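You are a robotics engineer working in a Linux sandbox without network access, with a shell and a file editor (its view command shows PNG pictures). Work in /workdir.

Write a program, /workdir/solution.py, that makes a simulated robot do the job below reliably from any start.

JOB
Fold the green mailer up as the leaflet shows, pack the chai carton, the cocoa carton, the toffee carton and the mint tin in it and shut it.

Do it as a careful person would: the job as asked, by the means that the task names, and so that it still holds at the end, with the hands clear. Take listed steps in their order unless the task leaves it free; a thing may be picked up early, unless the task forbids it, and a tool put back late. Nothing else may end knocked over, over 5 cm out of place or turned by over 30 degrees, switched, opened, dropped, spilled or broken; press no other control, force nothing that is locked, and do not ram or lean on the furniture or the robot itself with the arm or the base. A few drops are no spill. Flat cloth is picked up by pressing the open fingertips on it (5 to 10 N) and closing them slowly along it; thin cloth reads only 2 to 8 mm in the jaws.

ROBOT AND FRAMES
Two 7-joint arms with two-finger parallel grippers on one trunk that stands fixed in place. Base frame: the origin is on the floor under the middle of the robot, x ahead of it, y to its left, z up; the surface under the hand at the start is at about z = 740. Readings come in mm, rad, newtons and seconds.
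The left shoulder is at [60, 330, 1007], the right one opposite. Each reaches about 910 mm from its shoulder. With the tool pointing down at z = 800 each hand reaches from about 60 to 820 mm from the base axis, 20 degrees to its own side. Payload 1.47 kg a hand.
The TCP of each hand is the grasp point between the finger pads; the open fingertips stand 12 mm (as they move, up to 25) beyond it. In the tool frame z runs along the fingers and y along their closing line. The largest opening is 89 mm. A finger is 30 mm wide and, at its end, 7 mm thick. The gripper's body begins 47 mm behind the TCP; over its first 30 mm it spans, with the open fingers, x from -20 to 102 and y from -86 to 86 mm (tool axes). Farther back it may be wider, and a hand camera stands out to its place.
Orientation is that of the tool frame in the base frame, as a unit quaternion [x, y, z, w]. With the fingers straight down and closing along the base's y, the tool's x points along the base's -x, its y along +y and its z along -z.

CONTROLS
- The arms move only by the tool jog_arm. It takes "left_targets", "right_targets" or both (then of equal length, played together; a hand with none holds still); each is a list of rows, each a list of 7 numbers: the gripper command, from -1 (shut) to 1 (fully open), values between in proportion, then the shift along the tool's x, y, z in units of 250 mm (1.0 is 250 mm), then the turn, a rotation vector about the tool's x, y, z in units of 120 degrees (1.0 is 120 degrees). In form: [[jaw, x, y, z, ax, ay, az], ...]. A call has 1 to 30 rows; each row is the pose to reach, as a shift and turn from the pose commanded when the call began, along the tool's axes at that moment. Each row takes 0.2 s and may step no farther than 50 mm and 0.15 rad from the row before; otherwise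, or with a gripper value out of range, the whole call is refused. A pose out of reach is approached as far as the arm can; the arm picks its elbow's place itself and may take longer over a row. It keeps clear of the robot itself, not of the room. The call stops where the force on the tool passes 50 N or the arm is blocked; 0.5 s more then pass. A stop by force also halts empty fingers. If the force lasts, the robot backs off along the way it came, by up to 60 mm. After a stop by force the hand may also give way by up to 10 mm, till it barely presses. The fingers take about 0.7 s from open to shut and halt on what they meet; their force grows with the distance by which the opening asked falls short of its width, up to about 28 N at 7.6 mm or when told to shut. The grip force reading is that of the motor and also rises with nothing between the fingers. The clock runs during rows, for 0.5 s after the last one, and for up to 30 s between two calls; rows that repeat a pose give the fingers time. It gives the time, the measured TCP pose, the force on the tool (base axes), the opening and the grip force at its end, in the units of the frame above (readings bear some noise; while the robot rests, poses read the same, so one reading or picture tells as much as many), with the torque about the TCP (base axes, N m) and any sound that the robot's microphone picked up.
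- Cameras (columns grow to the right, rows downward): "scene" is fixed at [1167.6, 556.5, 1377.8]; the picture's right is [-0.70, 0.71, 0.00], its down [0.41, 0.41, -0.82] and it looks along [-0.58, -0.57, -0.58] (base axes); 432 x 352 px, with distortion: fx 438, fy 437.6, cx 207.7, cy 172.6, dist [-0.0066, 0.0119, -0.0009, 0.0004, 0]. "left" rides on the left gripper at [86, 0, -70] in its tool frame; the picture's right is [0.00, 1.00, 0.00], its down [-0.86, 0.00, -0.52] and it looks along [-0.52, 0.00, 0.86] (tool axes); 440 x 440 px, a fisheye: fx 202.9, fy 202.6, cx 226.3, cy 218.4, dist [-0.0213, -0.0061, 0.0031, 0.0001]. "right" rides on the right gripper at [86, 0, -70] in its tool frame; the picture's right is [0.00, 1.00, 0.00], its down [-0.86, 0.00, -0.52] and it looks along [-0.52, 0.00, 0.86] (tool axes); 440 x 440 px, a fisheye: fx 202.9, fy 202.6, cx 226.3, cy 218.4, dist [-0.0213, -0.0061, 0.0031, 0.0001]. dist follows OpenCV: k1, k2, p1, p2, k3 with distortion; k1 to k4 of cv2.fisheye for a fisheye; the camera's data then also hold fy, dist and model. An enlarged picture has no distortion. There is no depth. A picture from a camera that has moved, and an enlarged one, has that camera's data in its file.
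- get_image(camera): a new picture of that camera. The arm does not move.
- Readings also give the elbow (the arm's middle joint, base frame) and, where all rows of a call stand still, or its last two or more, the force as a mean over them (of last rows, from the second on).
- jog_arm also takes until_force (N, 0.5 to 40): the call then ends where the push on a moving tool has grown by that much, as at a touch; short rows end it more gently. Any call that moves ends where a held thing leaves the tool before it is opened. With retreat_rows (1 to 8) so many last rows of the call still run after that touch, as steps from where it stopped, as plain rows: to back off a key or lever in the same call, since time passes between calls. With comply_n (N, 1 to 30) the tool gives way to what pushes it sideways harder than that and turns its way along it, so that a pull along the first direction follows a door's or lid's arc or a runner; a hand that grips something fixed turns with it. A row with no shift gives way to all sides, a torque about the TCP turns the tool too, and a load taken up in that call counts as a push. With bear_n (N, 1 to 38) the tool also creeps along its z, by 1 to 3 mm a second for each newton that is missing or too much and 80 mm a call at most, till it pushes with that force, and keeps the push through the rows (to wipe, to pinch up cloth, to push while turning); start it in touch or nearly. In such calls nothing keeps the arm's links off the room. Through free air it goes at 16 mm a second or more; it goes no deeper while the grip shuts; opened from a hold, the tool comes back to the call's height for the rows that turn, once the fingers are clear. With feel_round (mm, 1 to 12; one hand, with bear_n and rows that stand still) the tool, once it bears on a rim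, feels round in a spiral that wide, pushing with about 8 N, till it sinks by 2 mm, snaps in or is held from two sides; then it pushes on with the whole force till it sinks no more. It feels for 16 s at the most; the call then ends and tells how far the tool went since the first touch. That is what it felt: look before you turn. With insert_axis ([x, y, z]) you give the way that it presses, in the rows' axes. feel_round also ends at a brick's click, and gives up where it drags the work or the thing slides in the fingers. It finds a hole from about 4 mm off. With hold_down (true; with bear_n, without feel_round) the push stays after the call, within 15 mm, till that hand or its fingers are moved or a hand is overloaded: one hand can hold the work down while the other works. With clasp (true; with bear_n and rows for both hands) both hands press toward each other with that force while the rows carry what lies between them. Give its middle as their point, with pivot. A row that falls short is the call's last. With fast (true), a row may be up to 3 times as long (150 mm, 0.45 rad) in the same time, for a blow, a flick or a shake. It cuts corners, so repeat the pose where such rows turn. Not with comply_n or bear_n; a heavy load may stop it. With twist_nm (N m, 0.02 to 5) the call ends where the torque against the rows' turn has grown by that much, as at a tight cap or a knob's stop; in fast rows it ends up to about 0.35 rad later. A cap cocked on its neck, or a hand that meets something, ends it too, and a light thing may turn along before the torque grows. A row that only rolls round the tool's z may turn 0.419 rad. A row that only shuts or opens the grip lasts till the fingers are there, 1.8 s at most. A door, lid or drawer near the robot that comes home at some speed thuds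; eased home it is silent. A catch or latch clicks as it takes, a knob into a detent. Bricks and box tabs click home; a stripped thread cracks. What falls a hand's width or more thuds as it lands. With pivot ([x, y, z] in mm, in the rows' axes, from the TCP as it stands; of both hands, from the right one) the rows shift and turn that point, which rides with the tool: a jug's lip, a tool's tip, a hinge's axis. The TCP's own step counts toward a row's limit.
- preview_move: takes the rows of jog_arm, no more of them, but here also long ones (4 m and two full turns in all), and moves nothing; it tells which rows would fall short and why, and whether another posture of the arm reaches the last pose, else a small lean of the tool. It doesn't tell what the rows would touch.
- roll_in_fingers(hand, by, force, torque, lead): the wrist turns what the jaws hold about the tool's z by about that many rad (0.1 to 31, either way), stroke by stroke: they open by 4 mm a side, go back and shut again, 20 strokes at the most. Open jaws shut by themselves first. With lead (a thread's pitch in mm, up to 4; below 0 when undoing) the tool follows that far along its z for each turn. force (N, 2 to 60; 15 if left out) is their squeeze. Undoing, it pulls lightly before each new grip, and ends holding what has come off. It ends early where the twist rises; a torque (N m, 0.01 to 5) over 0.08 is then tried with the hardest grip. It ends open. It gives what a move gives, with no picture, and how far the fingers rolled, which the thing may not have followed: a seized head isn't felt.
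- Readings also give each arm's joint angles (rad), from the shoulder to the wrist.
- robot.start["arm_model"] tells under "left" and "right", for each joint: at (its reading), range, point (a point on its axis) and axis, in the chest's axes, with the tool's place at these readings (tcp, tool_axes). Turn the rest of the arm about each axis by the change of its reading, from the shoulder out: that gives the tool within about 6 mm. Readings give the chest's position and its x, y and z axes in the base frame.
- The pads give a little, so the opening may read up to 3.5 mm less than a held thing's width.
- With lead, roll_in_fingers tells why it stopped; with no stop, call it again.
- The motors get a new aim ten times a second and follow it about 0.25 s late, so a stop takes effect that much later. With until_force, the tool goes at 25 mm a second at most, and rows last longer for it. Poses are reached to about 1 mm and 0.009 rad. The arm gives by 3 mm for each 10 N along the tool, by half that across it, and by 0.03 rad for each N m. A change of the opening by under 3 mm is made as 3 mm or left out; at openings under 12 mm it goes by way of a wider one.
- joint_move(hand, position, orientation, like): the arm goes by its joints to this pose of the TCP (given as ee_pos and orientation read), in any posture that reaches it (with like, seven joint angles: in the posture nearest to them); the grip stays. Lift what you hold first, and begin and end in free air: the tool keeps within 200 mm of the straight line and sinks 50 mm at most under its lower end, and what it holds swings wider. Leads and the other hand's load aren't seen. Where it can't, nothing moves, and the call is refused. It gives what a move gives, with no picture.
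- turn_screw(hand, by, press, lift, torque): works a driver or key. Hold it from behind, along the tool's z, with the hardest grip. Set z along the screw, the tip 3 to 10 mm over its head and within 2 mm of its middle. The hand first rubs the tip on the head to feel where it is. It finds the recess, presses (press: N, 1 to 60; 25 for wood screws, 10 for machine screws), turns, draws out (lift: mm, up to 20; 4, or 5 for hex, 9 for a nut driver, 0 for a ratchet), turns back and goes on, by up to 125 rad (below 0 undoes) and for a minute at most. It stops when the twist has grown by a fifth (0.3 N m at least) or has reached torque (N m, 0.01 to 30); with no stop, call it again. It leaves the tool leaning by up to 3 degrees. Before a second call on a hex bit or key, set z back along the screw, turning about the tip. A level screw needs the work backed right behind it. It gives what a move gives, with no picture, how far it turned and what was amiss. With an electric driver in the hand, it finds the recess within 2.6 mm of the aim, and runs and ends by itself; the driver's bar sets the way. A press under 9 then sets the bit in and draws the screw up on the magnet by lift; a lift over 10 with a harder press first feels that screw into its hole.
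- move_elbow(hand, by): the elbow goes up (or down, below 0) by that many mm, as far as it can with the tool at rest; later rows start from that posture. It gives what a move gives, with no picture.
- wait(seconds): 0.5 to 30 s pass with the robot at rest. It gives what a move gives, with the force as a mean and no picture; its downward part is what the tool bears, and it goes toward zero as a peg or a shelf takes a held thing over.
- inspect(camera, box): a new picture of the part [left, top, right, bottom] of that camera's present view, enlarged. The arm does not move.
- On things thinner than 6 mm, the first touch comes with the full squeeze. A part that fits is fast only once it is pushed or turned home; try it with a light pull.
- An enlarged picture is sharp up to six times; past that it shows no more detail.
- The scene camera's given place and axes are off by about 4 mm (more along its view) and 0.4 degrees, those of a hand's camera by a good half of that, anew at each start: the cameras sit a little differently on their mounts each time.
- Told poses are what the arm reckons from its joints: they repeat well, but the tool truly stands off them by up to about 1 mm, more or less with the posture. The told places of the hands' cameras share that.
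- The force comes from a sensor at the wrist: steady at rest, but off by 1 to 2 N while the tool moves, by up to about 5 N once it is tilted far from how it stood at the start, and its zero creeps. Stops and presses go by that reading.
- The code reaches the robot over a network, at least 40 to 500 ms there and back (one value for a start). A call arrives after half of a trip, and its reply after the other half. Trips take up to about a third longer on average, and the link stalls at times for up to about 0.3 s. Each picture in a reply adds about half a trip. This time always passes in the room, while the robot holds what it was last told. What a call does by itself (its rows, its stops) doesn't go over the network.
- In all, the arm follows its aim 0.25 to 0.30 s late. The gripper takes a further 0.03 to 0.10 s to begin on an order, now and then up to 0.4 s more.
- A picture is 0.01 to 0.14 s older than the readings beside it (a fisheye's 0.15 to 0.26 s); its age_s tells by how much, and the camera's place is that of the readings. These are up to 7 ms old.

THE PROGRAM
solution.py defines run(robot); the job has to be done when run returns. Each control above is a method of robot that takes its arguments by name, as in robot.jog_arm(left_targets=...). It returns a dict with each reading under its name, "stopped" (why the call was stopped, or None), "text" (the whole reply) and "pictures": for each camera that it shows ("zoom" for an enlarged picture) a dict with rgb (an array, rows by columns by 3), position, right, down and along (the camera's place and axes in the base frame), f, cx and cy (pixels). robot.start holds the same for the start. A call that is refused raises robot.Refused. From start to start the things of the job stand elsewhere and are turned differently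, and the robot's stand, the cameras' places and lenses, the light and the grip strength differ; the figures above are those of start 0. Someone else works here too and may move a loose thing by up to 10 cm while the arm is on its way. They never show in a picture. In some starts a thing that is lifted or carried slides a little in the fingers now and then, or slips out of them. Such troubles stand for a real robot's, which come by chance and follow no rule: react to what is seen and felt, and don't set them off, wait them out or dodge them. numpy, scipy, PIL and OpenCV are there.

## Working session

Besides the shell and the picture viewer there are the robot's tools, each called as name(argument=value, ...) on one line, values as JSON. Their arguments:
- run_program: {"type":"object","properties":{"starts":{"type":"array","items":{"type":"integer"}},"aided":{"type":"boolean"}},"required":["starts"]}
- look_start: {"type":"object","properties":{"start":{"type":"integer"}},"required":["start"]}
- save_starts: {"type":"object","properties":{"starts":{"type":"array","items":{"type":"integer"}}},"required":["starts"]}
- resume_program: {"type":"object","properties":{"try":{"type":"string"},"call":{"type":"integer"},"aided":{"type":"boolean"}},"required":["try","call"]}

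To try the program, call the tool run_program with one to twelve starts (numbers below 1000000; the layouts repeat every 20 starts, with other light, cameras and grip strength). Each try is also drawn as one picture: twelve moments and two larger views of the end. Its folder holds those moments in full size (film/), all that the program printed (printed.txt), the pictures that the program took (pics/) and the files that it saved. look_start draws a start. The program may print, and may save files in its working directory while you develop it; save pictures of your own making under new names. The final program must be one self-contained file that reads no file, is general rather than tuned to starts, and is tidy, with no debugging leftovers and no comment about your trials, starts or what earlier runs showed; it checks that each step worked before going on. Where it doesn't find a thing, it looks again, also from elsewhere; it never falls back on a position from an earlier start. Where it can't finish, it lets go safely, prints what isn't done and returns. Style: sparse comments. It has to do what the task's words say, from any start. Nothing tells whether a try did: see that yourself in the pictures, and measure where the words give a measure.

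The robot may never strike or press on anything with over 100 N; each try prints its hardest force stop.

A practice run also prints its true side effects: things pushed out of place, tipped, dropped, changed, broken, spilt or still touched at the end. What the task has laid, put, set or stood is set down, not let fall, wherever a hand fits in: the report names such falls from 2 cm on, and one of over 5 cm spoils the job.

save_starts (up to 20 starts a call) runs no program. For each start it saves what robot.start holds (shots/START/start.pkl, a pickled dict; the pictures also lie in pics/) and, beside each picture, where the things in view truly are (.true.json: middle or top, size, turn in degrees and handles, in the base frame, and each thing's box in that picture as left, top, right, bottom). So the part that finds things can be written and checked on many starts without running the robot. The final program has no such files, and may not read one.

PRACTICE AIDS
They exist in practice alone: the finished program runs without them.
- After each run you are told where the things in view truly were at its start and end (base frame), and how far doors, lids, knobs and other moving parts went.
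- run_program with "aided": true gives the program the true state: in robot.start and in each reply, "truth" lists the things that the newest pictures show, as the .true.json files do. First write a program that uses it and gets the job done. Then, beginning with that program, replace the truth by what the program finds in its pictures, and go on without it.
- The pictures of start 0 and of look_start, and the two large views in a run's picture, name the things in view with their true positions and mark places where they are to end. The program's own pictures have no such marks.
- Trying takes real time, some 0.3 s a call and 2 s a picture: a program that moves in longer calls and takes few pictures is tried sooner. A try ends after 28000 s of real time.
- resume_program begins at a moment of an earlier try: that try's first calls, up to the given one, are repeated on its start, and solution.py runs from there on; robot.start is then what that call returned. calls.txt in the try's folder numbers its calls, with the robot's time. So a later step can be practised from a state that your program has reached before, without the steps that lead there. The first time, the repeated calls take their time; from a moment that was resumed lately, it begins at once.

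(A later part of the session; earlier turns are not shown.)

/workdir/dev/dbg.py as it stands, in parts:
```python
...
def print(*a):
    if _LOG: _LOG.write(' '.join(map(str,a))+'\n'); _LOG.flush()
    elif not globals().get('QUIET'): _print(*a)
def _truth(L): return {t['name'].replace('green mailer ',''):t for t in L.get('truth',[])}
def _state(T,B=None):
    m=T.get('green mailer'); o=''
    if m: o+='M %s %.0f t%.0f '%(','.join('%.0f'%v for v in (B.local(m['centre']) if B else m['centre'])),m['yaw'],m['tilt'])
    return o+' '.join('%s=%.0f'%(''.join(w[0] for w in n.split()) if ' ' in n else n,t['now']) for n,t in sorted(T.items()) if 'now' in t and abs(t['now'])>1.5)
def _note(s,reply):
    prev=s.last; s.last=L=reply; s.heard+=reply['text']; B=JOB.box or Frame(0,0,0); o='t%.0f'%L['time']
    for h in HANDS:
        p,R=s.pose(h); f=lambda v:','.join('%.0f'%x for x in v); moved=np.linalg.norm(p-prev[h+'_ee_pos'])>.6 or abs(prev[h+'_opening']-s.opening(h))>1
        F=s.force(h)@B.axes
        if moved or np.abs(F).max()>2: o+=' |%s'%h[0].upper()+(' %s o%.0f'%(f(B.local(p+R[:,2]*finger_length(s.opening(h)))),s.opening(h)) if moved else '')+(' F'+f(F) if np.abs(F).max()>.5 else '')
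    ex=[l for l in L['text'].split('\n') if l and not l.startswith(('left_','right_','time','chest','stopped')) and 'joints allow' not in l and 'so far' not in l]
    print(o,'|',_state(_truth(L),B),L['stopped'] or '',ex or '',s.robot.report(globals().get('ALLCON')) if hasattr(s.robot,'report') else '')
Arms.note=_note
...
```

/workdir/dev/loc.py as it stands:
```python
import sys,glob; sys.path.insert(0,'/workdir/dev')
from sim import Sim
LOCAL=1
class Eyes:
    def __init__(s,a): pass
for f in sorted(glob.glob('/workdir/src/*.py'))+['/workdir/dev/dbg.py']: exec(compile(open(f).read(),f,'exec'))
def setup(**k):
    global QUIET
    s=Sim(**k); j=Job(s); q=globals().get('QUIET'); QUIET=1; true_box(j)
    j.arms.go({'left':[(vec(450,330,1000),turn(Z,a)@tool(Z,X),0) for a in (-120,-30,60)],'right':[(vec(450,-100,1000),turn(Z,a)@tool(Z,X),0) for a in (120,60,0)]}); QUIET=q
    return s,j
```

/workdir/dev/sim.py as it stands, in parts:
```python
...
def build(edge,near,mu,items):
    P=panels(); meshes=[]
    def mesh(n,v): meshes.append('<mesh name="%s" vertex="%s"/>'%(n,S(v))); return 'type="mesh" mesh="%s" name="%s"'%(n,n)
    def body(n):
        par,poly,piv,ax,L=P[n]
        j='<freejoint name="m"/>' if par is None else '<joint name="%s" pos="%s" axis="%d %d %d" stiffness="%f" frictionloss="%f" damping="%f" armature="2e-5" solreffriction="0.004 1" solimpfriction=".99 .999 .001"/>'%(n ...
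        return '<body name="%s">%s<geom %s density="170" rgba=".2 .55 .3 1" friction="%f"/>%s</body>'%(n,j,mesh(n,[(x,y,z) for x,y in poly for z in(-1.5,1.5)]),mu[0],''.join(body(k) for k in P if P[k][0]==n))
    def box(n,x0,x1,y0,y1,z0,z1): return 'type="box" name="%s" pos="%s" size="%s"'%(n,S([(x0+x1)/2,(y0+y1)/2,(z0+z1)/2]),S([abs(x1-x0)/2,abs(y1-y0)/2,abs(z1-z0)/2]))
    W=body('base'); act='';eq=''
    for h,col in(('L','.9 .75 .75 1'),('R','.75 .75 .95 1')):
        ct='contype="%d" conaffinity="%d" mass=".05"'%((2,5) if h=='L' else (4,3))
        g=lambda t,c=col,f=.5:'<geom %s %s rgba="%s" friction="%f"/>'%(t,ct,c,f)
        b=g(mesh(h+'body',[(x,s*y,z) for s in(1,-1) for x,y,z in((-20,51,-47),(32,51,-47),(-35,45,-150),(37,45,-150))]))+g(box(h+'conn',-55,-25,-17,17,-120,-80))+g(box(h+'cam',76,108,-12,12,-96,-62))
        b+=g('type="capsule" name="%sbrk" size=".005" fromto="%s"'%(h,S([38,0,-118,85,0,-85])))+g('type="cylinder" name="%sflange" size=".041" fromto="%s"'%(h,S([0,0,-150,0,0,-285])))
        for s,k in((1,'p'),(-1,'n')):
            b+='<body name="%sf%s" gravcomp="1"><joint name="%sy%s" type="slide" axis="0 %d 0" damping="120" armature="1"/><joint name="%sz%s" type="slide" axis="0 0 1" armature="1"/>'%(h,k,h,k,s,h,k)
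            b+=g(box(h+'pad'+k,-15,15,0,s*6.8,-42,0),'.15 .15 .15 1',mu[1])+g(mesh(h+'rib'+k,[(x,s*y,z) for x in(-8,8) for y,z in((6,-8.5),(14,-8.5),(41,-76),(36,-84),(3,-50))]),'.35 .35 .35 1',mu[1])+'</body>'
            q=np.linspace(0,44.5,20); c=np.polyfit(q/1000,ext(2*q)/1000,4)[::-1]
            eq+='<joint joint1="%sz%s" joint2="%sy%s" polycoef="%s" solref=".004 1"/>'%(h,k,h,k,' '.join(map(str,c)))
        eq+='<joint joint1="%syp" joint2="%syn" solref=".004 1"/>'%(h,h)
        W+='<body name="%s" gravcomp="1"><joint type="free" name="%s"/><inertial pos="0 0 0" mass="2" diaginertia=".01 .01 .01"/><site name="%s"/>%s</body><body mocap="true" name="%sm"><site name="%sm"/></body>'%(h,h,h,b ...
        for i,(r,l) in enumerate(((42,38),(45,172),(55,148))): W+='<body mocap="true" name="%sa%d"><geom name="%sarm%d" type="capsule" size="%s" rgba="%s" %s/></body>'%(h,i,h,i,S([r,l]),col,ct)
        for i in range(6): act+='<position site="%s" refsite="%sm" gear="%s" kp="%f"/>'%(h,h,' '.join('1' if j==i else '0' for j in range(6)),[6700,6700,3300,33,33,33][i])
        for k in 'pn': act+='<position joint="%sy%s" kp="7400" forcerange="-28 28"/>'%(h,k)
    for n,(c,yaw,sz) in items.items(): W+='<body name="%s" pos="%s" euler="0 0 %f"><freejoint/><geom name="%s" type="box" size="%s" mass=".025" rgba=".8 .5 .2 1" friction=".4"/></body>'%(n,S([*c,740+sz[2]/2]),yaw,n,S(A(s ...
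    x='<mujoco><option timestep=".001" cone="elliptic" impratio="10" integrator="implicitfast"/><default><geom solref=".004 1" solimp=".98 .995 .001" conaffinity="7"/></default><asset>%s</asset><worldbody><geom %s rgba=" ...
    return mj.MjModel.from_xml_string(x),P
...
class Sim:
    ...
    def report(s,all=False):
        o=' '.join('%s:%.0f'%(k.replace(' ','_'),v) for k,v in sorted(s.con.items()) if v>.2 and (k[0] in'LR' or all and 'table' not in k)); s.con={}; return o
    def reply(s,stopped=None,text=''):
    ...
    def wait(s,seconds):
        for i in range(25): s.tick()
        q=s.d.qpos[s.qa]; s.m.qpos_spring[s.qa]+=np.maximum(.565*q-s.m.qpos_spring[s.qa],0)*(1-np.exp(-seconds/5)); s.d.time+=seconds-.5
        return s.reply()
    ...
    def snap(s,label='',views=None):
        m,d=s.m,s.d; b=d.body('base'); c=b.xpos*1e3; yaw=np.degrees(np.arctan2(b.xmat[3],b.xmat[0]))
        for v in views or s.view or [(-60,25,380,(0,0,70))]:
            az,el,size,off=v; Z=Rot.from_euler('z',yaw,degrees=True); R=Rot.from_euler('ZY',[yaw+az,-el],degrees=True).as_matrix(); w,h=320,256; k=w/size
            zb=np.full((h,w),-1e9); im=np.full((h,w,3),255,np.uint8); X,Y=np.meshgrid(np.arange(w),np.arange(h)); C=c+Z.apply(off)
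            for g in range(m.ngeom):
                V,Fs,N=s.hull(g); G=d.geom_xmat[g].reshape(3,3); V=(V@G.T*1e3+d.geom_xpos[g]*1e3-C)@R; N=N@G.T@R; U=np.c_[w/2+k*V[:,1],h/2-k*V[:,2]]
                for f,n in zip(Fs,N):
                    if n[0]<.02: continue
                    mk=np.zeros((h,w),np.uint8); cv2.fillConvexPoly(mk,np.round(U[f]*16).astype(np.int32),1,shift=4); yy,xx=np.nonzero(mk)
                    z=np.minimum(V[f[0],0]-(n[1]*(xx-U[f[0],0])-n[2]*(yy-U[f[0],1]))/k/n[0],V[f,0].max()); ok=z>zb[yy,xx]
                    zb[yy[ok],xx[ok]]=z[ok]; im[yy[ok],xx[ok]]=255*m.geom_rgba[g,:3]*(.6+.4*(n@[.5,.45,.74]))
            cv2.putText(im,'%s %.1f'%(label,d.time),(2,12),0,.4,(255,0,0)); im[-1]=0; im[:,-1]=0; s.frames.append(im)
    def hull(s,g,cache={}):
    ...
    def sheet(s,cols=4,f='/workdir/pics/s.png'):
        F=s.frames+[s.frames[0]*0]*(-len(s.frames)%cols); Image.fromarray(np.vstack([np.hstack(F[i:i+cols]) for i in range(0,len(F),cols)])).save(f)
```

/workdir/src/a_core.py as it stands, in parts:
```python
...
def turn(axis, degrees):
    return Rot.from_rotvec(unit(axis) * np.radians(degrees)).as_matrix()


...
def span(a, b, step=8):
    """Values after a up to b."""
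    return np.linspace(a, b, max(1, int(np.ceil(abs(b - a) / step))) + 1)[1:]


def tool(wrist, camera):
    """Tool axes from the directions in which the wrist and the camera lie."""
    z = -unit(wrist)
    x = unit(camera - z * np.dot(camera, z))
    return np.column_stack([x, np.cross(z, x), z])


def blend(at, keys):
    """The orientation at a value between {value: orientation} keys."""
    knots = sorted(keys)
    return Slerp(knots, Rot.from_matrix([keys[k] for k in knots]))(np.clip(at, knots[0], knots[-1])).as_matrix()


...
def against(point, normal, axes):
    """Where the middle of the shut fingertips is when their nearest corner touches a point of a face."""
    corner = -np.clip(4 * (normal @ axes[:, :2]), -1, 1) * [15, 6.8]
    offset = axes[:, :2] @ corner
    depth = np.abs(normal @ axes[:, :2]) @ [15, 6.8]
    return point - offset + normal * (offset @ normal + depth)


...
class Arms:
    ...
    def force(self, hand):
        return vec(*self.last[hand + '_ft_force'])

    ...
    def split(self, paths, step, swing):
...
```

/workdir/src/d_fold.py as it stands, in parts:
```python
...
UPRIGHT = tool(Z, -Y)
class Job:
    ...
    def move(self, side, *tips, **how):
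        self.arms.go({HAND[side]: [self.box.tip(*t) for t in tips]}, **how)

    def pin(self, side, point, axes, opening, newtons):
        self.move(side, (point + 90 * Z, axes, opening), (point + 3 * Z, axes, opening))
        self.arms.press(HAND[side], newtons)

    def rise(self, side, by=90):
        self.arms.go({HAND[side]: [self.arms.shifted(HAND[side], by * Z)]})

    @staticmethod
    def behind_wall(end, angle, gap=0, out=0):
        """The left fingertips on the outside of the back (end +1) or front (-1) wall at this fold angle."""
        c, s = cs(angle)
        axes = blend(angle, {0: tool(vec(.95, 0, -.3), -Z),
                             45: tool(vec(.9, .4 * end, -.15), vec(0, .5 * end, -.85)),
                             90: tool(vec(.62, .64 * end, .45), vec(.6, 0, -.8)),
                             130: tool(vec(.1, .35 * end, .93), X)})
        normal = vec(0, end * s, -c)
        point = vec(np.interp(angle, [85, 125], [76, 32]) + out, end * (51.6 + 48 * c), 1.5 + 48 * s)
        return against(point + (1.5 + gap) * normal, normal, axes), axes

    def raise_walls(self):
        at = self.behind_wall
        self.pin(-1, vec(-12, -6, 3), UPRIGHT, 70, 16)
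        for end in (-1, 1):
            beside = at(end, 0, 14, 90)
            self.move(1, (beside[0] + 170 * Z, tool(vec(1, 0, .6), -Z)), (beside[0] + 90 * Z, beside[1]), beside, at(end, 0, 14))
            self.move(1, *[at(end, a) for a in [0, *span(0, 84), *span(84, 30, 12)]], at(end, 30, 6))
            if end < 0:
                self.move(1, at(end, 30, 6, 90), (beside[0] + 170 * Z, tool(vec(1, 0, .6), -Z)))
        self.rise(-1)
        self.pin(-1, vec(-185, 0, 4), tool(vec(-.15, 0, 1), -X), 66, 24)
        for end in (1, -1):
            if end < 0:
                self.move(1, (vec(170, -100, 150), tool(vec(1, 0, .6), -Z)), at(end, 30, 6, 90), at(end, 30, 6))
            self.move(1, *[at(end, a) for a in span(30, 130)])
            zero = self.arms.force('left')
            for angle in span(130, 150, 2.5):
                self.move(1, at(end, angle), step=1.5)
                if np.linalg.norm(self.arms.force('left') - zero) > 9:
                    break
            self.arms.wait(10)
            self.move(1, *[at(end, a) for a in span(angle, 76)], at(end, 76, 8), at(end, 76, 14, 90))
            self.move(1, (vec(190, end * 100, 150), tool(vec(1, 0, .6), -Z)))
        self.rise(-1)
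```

```bash
cd /workdir && python3 - <<'E'
s=open('src/d_fold.py').read()
i=s.index('    @staticmethod\n    def behind_wall')
s=s[:i]+'''    @staticmethod
    def behind_wall(end, angle, gap=0, out=0):
        """The left fingertips on the outside of the back (end +1) or front (-1) wall at this fold angle."""
        keys = {0: tool(vec(1, 0, -.2), -Z), 45: tool(vec(1, .16 * end, -.14), vec(0, end, -1))}
        if end > 0:
            keys.update({90: tool(vec(.8, .55, .25), vec(0, .7, -1)), 130: tool(vec(.25, .35, .9), vec(1, .4, 0))})
        else:
            keys.update({90: tool(vec(.92, -.25, .3), -Y), 130: tool(vec(.3, -.2, .93), -Y)})
        axes = blend(angle, keys)
        c, s = cs(angle)
        normal = vec(0, end * s, -c)
        point = vec(np.interp(angle, [95, 128], [76, 32]) + out, end * (51.6 + 48 * c), 1.5 + 48 * s)
        return against(point + (1.5 + gap) * normal, normal, axes), axes

    def raise_walls(self):
        at = self.behind_wall
        over = {end: (vec(155, end * 108, 110), tool(vec(1, 0, .7), vec(0, .4 * end, -1))) for end in (-1, 1)}
        self.move(1, over[-1])
        self.pin(-1, vec(-12, -6, 3), UPRIGHT, 70, 16)
        for end in (-1, 1):
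            beside = at(end, 0, 12, 74)
            self.move(1, over[end], (beside[0] + 70 * Z + 8 * end * Y, beside[1]), beside, at(end, 0, 12))
            self.move(1, *[at(end, a) for a in [0, *span(0, 84), *span(84, 30, 12)]], at(end, 30, 6))
            if end < 0:
                self.move(1, at(end, 30, 6, 74), over[end])
        self.rise(-1)
        self.pin(-1, vec(-185, 0, 4), tool(vec(-.15, 0, 1), -X), 66, 24)
        for end in (1, -1):
            if end < 0:
                self.move(1, over[end], at(end, 30, 6, 74), at(end, 30, 6))
            self.move(1, *[at(end, a) for a in span(30, 130)])
            zero = self.arms.force('left')
            for angle in span(130, 150, 2.5):
                self.move(1, at(end, angle), step=1.5)
                if np.linalg.norm(self.arms.force('left') - zero) > 9:
                    break
            self.arms.wait(10)
            self.move(1, *[at(end, a) for a in span(angle, 76)], at(end, 76, 8), at(end, 76, 14, 80), over[end])
        self.rise(-1)
'''
open('src/d_fold.py','w').write(s)
s=open('dev/sim.py').read()
s=s.replace("                V,Fs,N=s.hull(g);","                if size<700 and s.gn[g][1:] in('arm1','arm2','arm0','flange'): continue\n                V,Fs,N=s.hull(g);")
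open('dev/sim.py','w').write(s)
E
cat > /tmp/t.py <<'E'
exec(open('/workdir/dev/loc.py').read())
s,j=setup(c=(440,200),edge=250)
s.every=16; s.view=[(-35,25,480,(20,0,70))]
try: j.raise_walls()
except Failed as e: print(e)
s.sheet(5)
E
python3 /tmp/t.py
```

```text
t9 |L 155,-108,110 o0 | M 0,0,2 90 t0    
t12 |R -12,-6,6 o70 | M 0,0,2 90 t0    
t12 |R -12,-6,3 o70 F0,-0,5 | M -0,0,2 90 t0    Rpadn|base:2 Rpadp|base:3
t13 |R F0,-0,15 | M -0,0,2 90 t0    Rpadn|base:7 Rpadp|base:8
t16 |L 73,-100,-27 o0 |R F0,-0,14 | M -0,0,2 90 t0    Rpadn|base:7 Rpadp|base:8
t22 |L 73,-104,6 o0 |R F-1,0,7 | M -0,0,2 90 t0 fw=41 lid=-2   Lpadn|front_wall:1 Lpadp|front_wall:3 Rpadn|base:7 Rpadp|base:8
t24 |L 155,-108,110 o0 |R F0,0,14 | M -0,0,2 90 t0 fw=40 lid=-2   Rpadn|base:7 Rpadp|base:9
t28 |L 73,100,-27 o0 |R F0,-0,14 | M -0,0,2 90 t0 fw=38 lid=-2   Rpadn|base:8 Rpadp|base:9
t33 |L 73,104,6 o0 |R F1,-1,14 | M -0,-0,2 90 t0 bw=35 fw=38 lid=-2 row=-2   Lpadn|back_wall:2 Lpadp|back_wall:3 Rpadn|base:8 Rpadp|base:8
t34 |R -12,-6,88 o70 | M -0,-0,2 90 t0 bw=35 fw=37 lid=-2 row=-2   
t37 |R -185,0,7 o66 | M -0,-0,2 90 t0 bw=34 fw=37 lid=-2 row=-2   
t38 |R -185,0,5 o66 F1,0,10 | M -0,-0,2 90 t0 bw=34 fw=37 lid=-2 row=-2   Rpadn|left_inner_wall:5 Rpadp|left_inner_wall:5
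t39 |R F2,0,22 | M -0,-0,2 90 t0 bw=34 fw=37 lid=-2 row=-2   Rpadn|left_inner_wall:11 Rpadp|left_inner_wall:11
t43 |L 30,28,41 o0 F10,1,6 |R -187,-0,5 o67 F-6,-1,21 | M -11,-31,41 81 t17 bw=98 fw=37 lbe=-3 llw=-3 low=3 lwt=14 lid=4 rbe=13 rlw=28 row=-2   Lbody|lid:11 Lbody|right_back_ear:7 Lbody|right_lid_wing:17 Lpadn|back_wall:1 Lpadp|back_wall:5 Rconn|left_lid_wing:0 Rpadn|left_inner_wall:11 Rpadp|left_inner_wall:12
t44 |L 27,26,38 o0 F2,3,0 |R F-3,-2,21 | M -11,-35,37 80 t15 bw=95 fw=37 lbe=-3 llw=-3 low=3 lwt=12 lid=8 rbe=13 rlw=27 row=-2   Lbody|lid:13 Lpadp|back_wall:2 Rconn|left_lid_wing:0 Rpadn|left_inner_wall:10 Rpadp|left_inner_wall:12
t54 |R F-2,-2,22 | M -10,-38,35 79 t14 bw=92 fw=37 lbe=-2 llw=-3 low=3 lwt=11 lid=10 rbe=13 rlw=27 row=-2   Lbody|lid:2 Rpadn|left_inner_wall:10 Rpadp|left_inner_wall:12
t58 |L 155,108,110 o0 |R F-0,0,21 | M -6,-40,2 79 t1 bw=51 fw=37 llw=-2 low=-3 lwt=2 lid=7 rbe=12 rlw=26 row=-2   Rpadn|left_inner_wall:11 Rpadp|left_inner_wall:11
t62 |L 74,-104,6 o0 F4,-0,-0 |R F-6,0,23 | M -23,-42,26 77 t10 bw=48 fw=35 liw=23 low=-49 lwt=17 lid=6 rbe=11 rfe=5 riw=4 rlw=25 row=-42 rwt=3   Lbody|right_inner_wall:3 Lpadn|right_outer_wall:2 Lribp|right_front_ear:5 Rpadn|left_inner_wall:13 Rpadp|left_inner_wall:11
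t67 |L 26,-37,38 o0 |R F-0,0,21 | M -8,-47,3 77 t1 bw=46 fw=35 liw=2 low=-5 lid=5 rbe=10 rfe=11 riw=-2 rlw=24 row=-6 rwt=-3   Lbody|right_inner_wall:1 Lpadn|right_outer_wall:2 Lribp|right_front_ear:2 Rpadn|left_inner_wall:13 Rpadp|left_inner_wall:10
t68 |L 26,-35,37 o0 |R F-0,0,21 | M -8,-47,3 77 t1 bw=46 fw=35 liw=2 low=-5 lid=5 rbe=10 rfe=10 riw=-2 rlw=24 row=-6 rwt=-2   Rpadn|left_inner_wall:12 Rpadp|left_inner_wall:10
t68 |L 25,-34,36 o0 |R F-0,0,21 | M -8,-47,3 77 t1 bw=46 fw=35 liw=2 low=-5 lid=4 rbe=10 rfe=10 rlw=24 row=-5 rwt=-2   Rpadn|left_inner_wall:12 Rpadp|left_inner_wall:10
t69 |L 25,-32,34 o0 |R F-0,0,21 | M -8,-47,3 77 t1 bw=46 fw=35 liw=2 low=-4 lid=4 rbe=10 rfe=10 rlw=24 row=-5 rwt=-2   Rpadn|left_inner_wall:12 Rpadp|left_inner_wall:10
t70 |L 25,-31,33 o0 |R F-0,0,21 | M -8,-47,3 77 t1 bw=46 fw=35 liw=2 low=-4 lid=4 rbe=10 rfe=10 rlw=24 row=-5 rwt=-2   Rpadn|left_inner_wall:12 Rpadp|left_inner_wall:10
t71 |L 25,-29,31 o0 |R F-0,0,21 | M -8,-47,3 77 t1 bw=46 fw=36 liw=2 low=-4 lid=4 rbe=10 rfe=10 rlw=24 row=-5   Rpadn|left_inner_wall:12 Rpadp|left_inner_wall:10
t72 |L 25,-28,29 o0 |R F-0,0,21 | M -8,-47,3 77 t1 bw=46 fw=36 liw=2 low=-4 lid=4 rbe=10 rfe=10 rlw=24 row=-5   Rpadn|left_inner_wall:12 Rpadp|left_inner_wall:10
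t73 |L 25,-27,28 o0 |R F-0,0,21 | M -8,-47,3 77 t1 bw=46 fw=36 liw=2 low=-3 lid=4 rbe=10 rfe=10 rlw=24 row=-4   Rpadn|left_inner_wall:12 Rpadp|left_inner_wall:10
t73 |L 25,-25,26 o0 |R F-0,0,21 | M -8,-47,3 77 t1 bw=46 fw=36 liw=2 low=-3 lid=4 rbe=10 rfe=10 rlw=24 row=-4   Rpadn|left_inner_wall:11 Rpadp|left_inner_wall:10
t83 |R F-0,0,21 | M -8,-47,3 77 t1 bw=46 fw=36 liw=2 low=-3 lid=4 rbe=10 rfe=10 rlw=24 row=-4   Rpadn|left_inner_wall:11 Rpadp|left_inner_wall:10
t89 |L 155,-108,110 o0 |R F-0,0,21 | M -8,-47,2 77 t1 bw=46 fw=36 low=-2 lid=4 rbe=9 rfe=9 rlw=23 row=-4   Rpadn|left_inner_wall:12 Rpadp|left_inner_wall:10
t90 |R -185,0,88 o66 | M -8,-47,2 77 t0 bw=46 fw=36 liw=3 lwt=2 lid=4 rbe=9 rfe=9 rlw=23 row=-4   
```

View /workdir/pics/s.png

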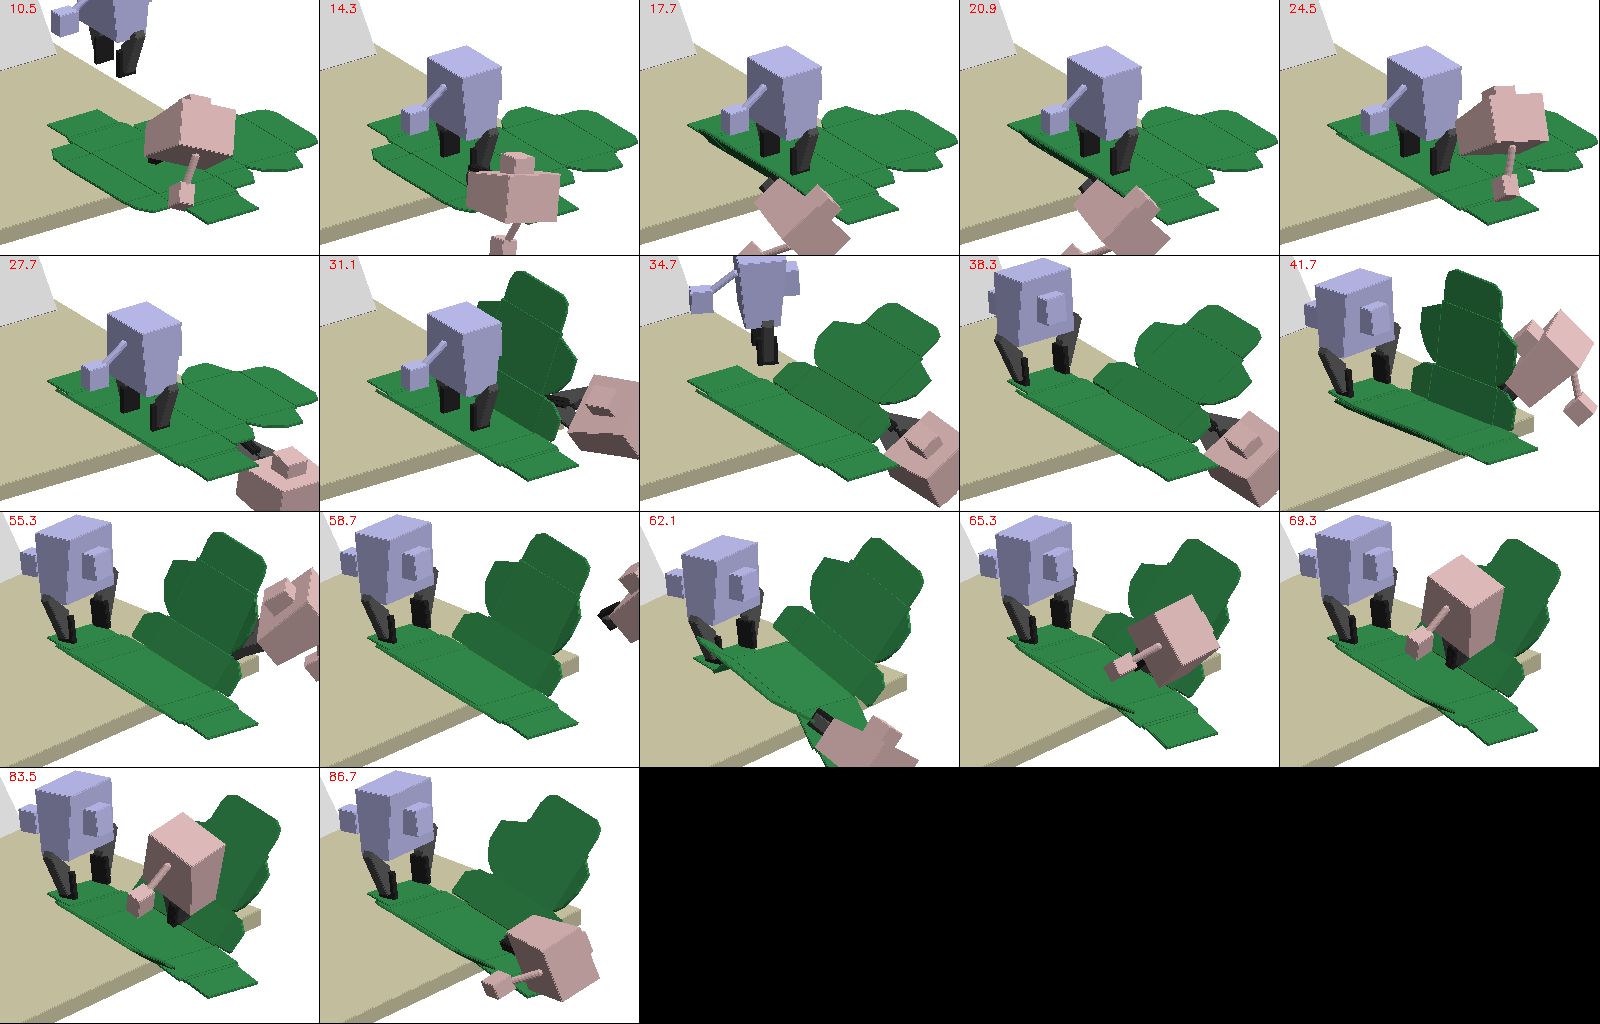

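```bash
cd /workdir && python3 - <<'E'
s=open('src/d_fold.py').read()
i=s.index('    @staticmethod\n    def behind_wall')
s=s[:i]+'''    @staticmethod
    def behind_wall(end, angle, gap=0, out=0):
        """The left fingertips on the outside of the back (end +1) or front (-1) wall at this fold angle."""
        knots = [60, 80, 105, 130]
        lean, tilt, roll, x = (np.interp(angle, knots, v) for v in {
            1: ([12, 20, 38, 50], [0, 0, 10, 35], [0, 10, 45, 90], [76, 72, 52, 32]),
            -1: ([12, 16, 25, 32], [0, 15, 40, 65], [0, 0, 0, 0], [76, 72, 52, 32])}[end])
        wall = turn(X, end * angle)
        axes = wall @ turn(Z, end * tilt) @ turn(Y, lean) @ turn(X, -end * roll) @ tool(X, -Z)
        point = vec(x + out, end * 51.6, 1.5) + wall @ vec(0, end * 48, -1.5 - gap)
        return against(point, -wall[:, 2], axes), axes

    def raise_wall(self, end):
        def at(*where):
            return self.behind_wall(end, *where)

        over = vec(165, end * 108, 110), tool(vec(1, 0, .7), vec(0, .4 * end, -1))
        self.move(1, over)
        if end > 0:
            axes = tool(vec(-1, 0, .44), Z)
            self.pin(-1, against(vec(-68, -32, 3), Z, axes), axes, 0, 30)
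        else:
            axes = tool(vec(-1, 0, 1.1), -Y)
            self.pin(-1, against(vec(-30, 14, 3), Z, axes), axes, 0, 28)
        beside = at(0, 12, 74)
        self.move(1, (beside[0] + 70 * Z + 8 * end * Y, beside[1]), beside, at(0, 12))
        self.move(1, at(0), *map(at, span(0, 130, 6)))
        zero = self.arms.force('left')
        for angle in span(130, 150, 2.5):
            self.move(1, at(angle), step=1.5)
            if np.linalg.norm(self.arms.force('left') - zero) > 9:
                break
        self.arms.wait(10)
        self.move(1, *map(at, span(angle, 72)), at(72, 8), at(72, 14, 80), over)
        self.rise(-1)

    def raise_walls(self):
        self.raise_wall(1)
        self.raise_wall(-1)
'''
open('src/d_fold.py','w').write(s)
s=open('dev/sim.py').read()
s=s.replace("""        o=' '.join('%s:%.0f'%(k.replace(' ','_'),v) for k,v in sorted(s.con.items()) if v>.2 and (k[0] in'LR' or all and 'table' not in k)); s.con={}; return o""",
"""        ab=lambda k:'|'.join(''.join(w[0] for w in n.split()) if ' ' in n else n for n in k.split('|'))
        o=' '.join('%s:%.0f'%(ab(k),v) for k,v in sorted(s.con.items()) if v>.2 and (k[0] in'LR' or all and 'table' not in k) and (k[1:4]!='pad' or k not in getattr(s,'seen',{}))); s.seen=s.con; s.con={}; return o""")
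open('dev/sim.py','w').write(s)
s=open('dev/dbg.py').read()
s=s.replace("""def _state(T,B=None):
    m=T.get('green mailer'); o=''
    if m: o+=""","""_OLD={}
def _state(T,B=None,delta=False):
    if delta:
        val=lambda t:vec(t['now']) if 'now' in t else vec(*t.get('centre',[0])[:2],t.get('yaw',0),t.get('tilt',0))*2
        T={n:t for n,t in T.items() if np.abs(val(t)-_OLD.get(n,0)).max()>1.9}; _OLD.update({n:val(t) for n,t in T.items()})
    m=T.get('green mailer'); o=''
    if m: o+=""").replace("and abs(t['now'])>1.5)","and (delta or abs(t['now'])>1.5))").replace("_state(_truth(L),B),","_state(_truth(L),B,1),").replace("np.abs(F).max()>2:","np.abs(s.force(h)-prev[h+'_ft_force']).max()>2:")
open('dev/dbg.py','w').write(s)
E
cat > /tmp/t.py <<'E'
exec(open('/workdir/dev/loc.py').read())
s,j=setup(c=(440,200),edge=250)
s.every=16; s.view=[(-35,25,480,(20,0,70))]
try: j.raise_walls()
except Failed as e: print(e)
s.sheet(5)
E
python3 /tmp/t.py
```

```text
t10 |L 165,108,110 o0 |    
t13 |R -62,-32,20 o0 |    
t14 |R -62,-32,17 o0 F1,-0,11 |    Rpadn|base:7 Rpadp|base:5
t15 |R -63,-32,17 o0 F5,-0,39 | lid=-2   
t18 |L 73,100,-27 o0 | lid=-5   
t24 |L 28,28,41 o0 F2,1,4 |R -63,-33,17 o0 F2,-5,38 | M 2,-8,2 85 t0 bw=121 lid=8   Lpadn|bw:3 Lpadp|bw:5
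t25 |L 28,26,40 o0 F1,1,4 | M 2,-9,2 84 t0    
t26 |L 28,24,39 o0 F0,1,6 |R F1,-4,41 | M 3,-10,2 83 t0 bw=124   
t27 |L 28,23,37 o0 F0,1,6 | M 3,-11,2 83 t0 llw=-2   Rbody|llw:1
t27 |L 28,21,36 o0 F0,1,6 | bw=128 llw=-5   
t28 |L 28,20,35 o0 F1,1,6 | M 3,-13,2 81 t0 llw=-7   
t29 |L 28,18,34 o0 F3,2,4 |R F1,-4,33 | bw=132 llw=-10   Rbody|llw:1
t30 |L 28,17,32 o0 F1,0,8 | M 4,-14,2 80 t0 bw=134 lid=4   Rbody|llw:1
t31 |L 28,16,31 o0 F3,7,1 |R F2,-6,18 | bw=136 lbe=-3 llw=-14 rbe=-3   Rbody|llw:4
t41 |L F1,1,9 |R F1,-4,32 | M 4,-15,2 79 t0    Rbody|llw:1
t47 |L 165,108,110 o0 |R F-0,-1,40 | M 4,-17,2 78 t0 bw=79 llw=-3 row=2   
t48 |R -62,-32,100 o0 |    
t50 |L 165,-108,110 o0 |    
t53 |R -25,14,11 o0 | bw=77   
t54 |R -25,14,7 o0 F0,0,7 |    Rpadp|base:7
t55 |R -26,14,6 o0 F2,0,25 | bw=75   
t57 |L 74,-100,-27 o0 F3,-4,1 |R -28,14,7 o0 F-8,-0,23 | M -2,-17,2 75 t0 lbe=-1 lfe=2 low=2 riw=-3 row=-79 rwt=-3   Lpadn|row:16 Lribn|row:3
t63 |L 29,-36,42 o0 |R -27,14,6 o0 F-2,0,24 | M -2,-18,1 74 t0 bw=69 fw=3 llw=-1 lid=1 rbe=-1 rfe=43 row=-4   Lbody|riw:1 Lpadp|rfe:2 Lribn|row:7
t63 |L 29,-35,41 o0 |R F0,-4,12 |    
t64 |L 29,-33,40 o0 |R F-2,0,24 |    
t65 |L 29,-31,40 o0 |    
t66 |L 29,-29,39 o0 |    
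t67 |L 29,-28,38 o0 | row=-2   
t67 |L 29,-26,37 o0 | bw=67   Lconn|rlw:0
t68 |L 29,-25,35 o0 | bw=65 lid=-2   Lconn|rlw:0
t69 |L 29,-23,34 o0 F-0,-0,1 |R F1,-4,13 | bw=62   Lconn|lid:1
t79 |R F-1,0,24 |    
t85 |L 165,-108,110 o0 | bw=69 rfe=40 row=-4   
t86 |R -25,14,91 o0 | low=0   
```

```bash
cd /workdir && python3 - <<'E'
s=open('src/d_fold.py').read()
i=s.index('    @staticmethod\n    def behind_wall')
s=s[:i]+'''    @staticmethod
    def behind_wall(end, angle, gap=0, x=34):
        """The left fingertips on the outside of the back (end +1) or front (-1) wall at this fold angle."""
        lean, tilt, roll = (np.interp(angle, [0, 45, 75, 105, 130], v) for v in {
            1: ([12, 22, 26, 42, 52], [0, 0, 0, 10, 35], [0, 0, 10, 50, 75]),
            -1: ([12, 16, 22, 27, 32], [0, 0, 15, 40, 65], [0, 0, 0, 0, 0])}[end])
        wall = turn(X, end * angle)
        axes = wall @ turn(Z, end * tilt) @ turn(Y, lean) @ turn(X, -end * roll) @ tool(X, -Z)
        point = vec(x, end * 51.6, 1.5) + wall @ vec(0, end * 48, -1.5 - gap)
        return against(point, -wall[:, 2], axes), axes

    def raise_walls(self):
        at = self.behind_wall
        over = {end: (vec(165, end * 108, 110), tool(vec(1, 0, .7), vec(0, .4 * end, -1))) for end in (-1, 1)}
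        self.move(1, over[-1])
        self.pin(-1, vec(-12, -22, 3), UPRIGHT, 76, 22)
        for end in (-1, 1):
            beside = at(end, 0, 12, 150)
            self.move(1, over[end], (beside[0] + 70 * Z + 8 * end * Y, beside[1]), beside, at(end, 0, 12, 76))
            self.move(1, *[at(end, a, 0, 76) for a in span(-7, 92)], *[at(end, a, 0, 76) for a in span(92, 42)],
                      at(end, 42, 4, 76))
            if end < 0:
                self.move(1, at(end, 42, 4, 150), over[end])
        self.rise(-1)
        self.pin(-1, vec(-162, 0, 7), tool(vec(-.27, 0, 1), -X), 72, 32)
        for end in (1, -1):
            if end < 0:
                self.move(1, over[end], at(end, 42, 4, 150))
            self.move(1, at(end, 42, 4), *[at(end, a) for a in span(42, 130, 5)])
            zero = self.arms.force('left')
            for angle in span(130, 150, 2.5):
                self.move(1, at(end, angle), step=1.5)
                if np.linalg.norm(self.arms.force('left') - zero) > 9:
                    break
            self.arms.wait(10)
            self.move(1, *[at(end, a) for a in span(angle, 72)], at(end, 72, 6), at(end, 72, 12, 150), over[end])
        self.rise(-1)
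'''
open('src/d_fold.py','w').write(s)
s=open('dev/sim.py').read()
s=s.replace('impratio="10"','impratio="50"')
open('dev/sim.py','w').write(s)
E
python3 /tmp/t.py
```

```text
t9 |L 165,-108,110 o0 |    
t12 |R -12,-22,6 o76 |    
t13 |R -12,-22,3 o76 F0,-0,7 |    Rpadn|base:3 Rpadp|base:4
t13 |R F0,-0,20 |    
t16 |L 73,-100,-27 o0 |    
t23 |L 72,-98,22 o0 | M -0,2,2 90 t0 fw=45   Lpadn|fw:1 Lpadp|fw:3
t23 |L 72,-101,19 o0 |    
t26 |L 165,-108,110 o0 |    
t30 |L 73,100,-27 o0 | fw=42   
t35 |L 71,100,19 o0 | bw=41   Lpadp|bw:4
t36 |R -12,-22,87 o76 |    
t39 |R -162,0,10 o72 |    
t40 |R -162,0,7 o72 F1,0,6 |    Rpadn|liw:3 Rpadp|liw:3
t41 |R F5,-0,23 | bw=39   
t42 |R F6,-0,32 |    
t47 |L 33,34,36 o0 F4,4,1 |R -164,-1,6 o74 F-2,-5,30 | M -0,-12,6 86 t3 bw=119 lbe=-3 low=3 lid=6 row=-2   Lpadn|bw:2 Lpadp|bw:5
t48 |L 33,33,35 o0 F4,4,1 |    
t48 |L 33,31,34 o0 F4,4,1 | M -0,-13,4 86 t2 bw=122   
t49 |L 33,30,33 o0 F3,4,1 |    
t50 |L 33,29,32 o0 F3,4,1 | M -1,-14,2 85 t0 bw=124 low=0   
t51 |L 33,27,32 o0 F3,3,3 | bw=126   
t52 |L 33,26,31 o0 F2,2,5 | bw=128   
t52 |L 33,24,30 o0 F1,1,6 | bw=131   
t53 |L 33,23,29 o0 F0,1,8 | bw=134   
t63 |L F-2,2,6 |    
t70 |L 165,108,110 o0 | M -1,-16,2 85 t0 bw=77   
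t73 |L 146,-101,19 o0 |R F-0,-0,27 | lid=4   
t78 |L 31,-37,42 o0 F4,-6,1 |R -164,1,6 o74 F-2,6,29 | M -4,14,11 94 t5 bw=73 fw=119 lfe=-2 low=2 rfe=6 riw=-3 rwt=-3   Lpadn|fw:7 Lpadp|fw:7
t78 |L 31,-35,41 o0 F4,-6,0 | M -4,15,9 94 t4    
t79 |L 31,-34,41 o0 F4,-6,0 | M -4,17,8 95 t3    
t80 |L 31,-32,40 o0 F4,-5,1 | M -4,18,7 95 t3    
t81 |L 31,-30,39 o0 F4,-5,0 | M -4,19,5 95 t2    
t82 |L 31,-29,38 o0 F4,-5,1 | lbe=-1   
t82 |L 31,-27,37 o0 F4,-5,1 | M -4,20,2 96 t1 fw=122 lwt=-2   
t83 |L 31,-26,36 o0 F4,-5,2 | liw=2 low=0   
t84 |L 31,-24,35 o0 F3,-4,5 | fw=126   
t94 |    
t100 |L 165,-108,110 o0 |R F-1,0,29 | fw=73 riw=-1 rwt=-1   
t101 |R -162,0,87 o72 |    
```

```bash
cd /workdir && python3 - <<'E'
s=open('src/d_fold.py').read()
i=s.index('    @staticmethod\n    def behind_wall')
s=s[:i]+'''    @staticmethod
    def behind_wall(end, angle, gap=0, x=None):
        """The left fingertips on the outside of the back (end +1) or front (-1) wall at this fold angle."""
        lean, tilt, roll, along = (np.interp(angle, [0, 35, 75, 105, 130], v) for v in {
            1: ([12, 20, 27, 44, 52], [0, 0, 0, 10, 35], [0, 0, 5, 50, 75], [76, 76, 5, -10, -10]),
            -1: ([12, 16, 22, 27, 32], [0, 0, 15, 40, 55], [0, 0, 0, 0, 0], [76, 76, 30, 20, 20])}[end])
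        wall = turn(X, end * angle)
        axes = wall @ turn(Z, end * tilt) @ turn(Y, lean) @ turn(X, -end * roll) @ tool(X, -Z)
        point = vec(along if x is None else x, end * 51.6, 1.5) + wall @ vec(0, end * 48, -1.5 - gap)
        return against(point, -wall[:, 2], axes), axes

    def raise_wall(self, end):
        def at(*where):
            return self.behind_wall(end, *where)

        over = vec(165, end * 108, 110), tool(vec(1, 0, .7), vec(0, .4 * end, -1))
        self.move(1, over)
        if end > 0:
            axes = tool(vec(-1, -.2, .42), Z)
            self.pin(-1, against(vec(-64, -32, 3), Z, axes), axes, 0, 26)
        else:
            axes = tool(vec(-1, 0, 1), -Y)
            self.pin(-1, against(vec(-35, 14, 3), Z, axes), axes, 0, 26)
        beside = at(0, 12, 150)
        self.move(1, (beside[0] + 70 * Z + 8 * end * Y, beside[1]), beside, at(0, 12))
        self.move(1, at(0), *map(at, span(0, 130, 5)))
        zero = self.arms.force('left')
        for angle in span(130, 150, 2.5):
            self.move(1, at(angle), step=1.5)
            if np.linalg.norm(self.arms.force('left') - zero) > 9:
                break
        self.arms.wait(10)
        self.move(1, *map(at, span(angle, 72)), at(72, 8), at(72, 14, 150), over)
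        self.rise(-1)

    def raise_walls(self):
        self.raise_wall(1)
        self.raise_wall(-1)
'''
open('src/d_fold.py','w').write(s)
E
python3 /tmp/t.py
```

```text
t10 |L 165,108,110 o0 |    
t14 |R -58,-31,20 o0 |    
t15 |R -59,-31,17 o0 F1,0,12 |    Rpadn|base:7 Rpadp|base:5
t15 |R F4,1,35 |    
t18 |L 73,100,-27 o0 | lid=-3   
t25 |L -12,39,37 o0 F1,2,7 |R F2,-2,37 | M 0,-1,2 89 t0 bw=122 lid=8   Lbody|table:15 Lpadn|bw:2 Lpadp|bw:5
t25 |L -11,34,37 o0 F2,1,4 |R F3,-4,33 | bw=127   
t26 |L -11,32,36 o0 F0,1,6 |R F3,-4,36 | M 1,-3,2 88 t0 bw=129 llw=-5   Rbody|llw:0
t27 |L -11,31,35 o0 F2,2,5 |R F3,-5,32 | bw=131 llw=-8 lid=6   Rbody|llw:1
t28 |L -11,29,34 o0 F0,1,7 | bw=133 llw=-11   Rbody|llw:1
t29 |L -11,28,34 o0 F1,0,8 | M 1,-4,2 88 t0 bw=135 lbe=-2 llw=-13 lid=3 rbe=-2   Rbody|llw:1
t29 |L -11,27,33 o0 F1,1,8 | bw=137 lbe=-4 llw=-15 rbe=-4   Rbody|llw:1
t30 |L -11,25,32 o0 F1,0,11 | bw=139 lbe=-7 llw=-17 lid=1 rbe=-7   Rbody|llw:1
t31 |L -11,24,32 o0 F2,2,9 | M 1,-5,2 87 t0 lbe=-10 llw=-20 rbe=-10   Rbody|llw:1
t32 |L -11,23,31 o0 F0,-1,14 | bw=143 lbe=-14 llw=-22 lid=-1 rbe=-14   Rbody|llw:1
t42 |    Rbody|llw:1
t48 |L 162,107,102 o0 |R F2,-4,28 | M 2,-6,2 86 t0 bw=84 lbe=-3 llw=-3 lid=4 rbe=-3   Lbody|table:24 Rbody|llw:1
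t49 |L 165,108,110 o0 |R F2,-4,31 |    
t50 |R -58,-31,101 o0 |    
t51 |L 165,-108,110 o0 |    
t55 |R -30,14,11 o0 | bw=80   Rconn|llw:1
t56 |R -31,14,7 o0 F0,0,7 |    Rpadp|base:7
t57 |R -31,14,6 o0 F2,0,25 |    
t59 |L 74,-100,-27 o0 F3,-2,-1 | M 1,-5,2 85 t0 bw=76 riw=-48 row=-7 rwt=-53   Lribn|riw:4
t65 |L 20,-38,50 o0 F14,-17,24 |R -35,16,7 o0 F-12,19,23 | M -14,3,2 88 t0 fw=122 lbe=-1 lfe=-5 lid=2 rbe=-1 riw=-4 row=1 rwt=11   Lbody|riw:5 Lbody|rwt:22 Lpadn|fw:20 Lpadp|fw:26 Lribn|riw:4 Rbody|fw:24 Rbody|lfe:1 Rconn|llw:0
t66 |L 19,-36,49 o0 F13,-17,25 |    Rbody|fw:26 Rconn|llw:0
t67 |L 20,-34,48 o0 F14,-16,26 | M -14,2,1 90 t0 bw=74 fw=126   Rbody|fw:28 Rconn|llw:0
t68 |L 20,-32,48 o0 F14,-15,27 | M -14,2,1 91 t0 fw=128 llw=-6   Rbody|fw:31 Rconn|llw:1
t68 |L 19,-30,47 o0 F13,-15,28 | bw=71 fw=130   Rbody|fw:30 Rconn|llw:1
t69 |L 18,-27,43 o0 F11,-4,17 |R -34,15,7 o0 F-11,10,23 | M -14,1,1 93 t0 fw=136 lfe=-37 rfe=-2   Rbody|lfe:15 Rconn|llw:0
t79 |    Rbody|lfe:15 Rconn|llw:0
t85 |L 165,-108,110 o0 |R -33,14,7 o0 F-5,3,26 | M -13,1,2 93 t0 fw=132 lfe=-3 riw=-2 row=-1 rwt=8   Rbody|fw:11 Rbody|lfe:0 Rconn|llw:1
t86 |R -30,14,91 o0 | bw=74 fw=80   
```

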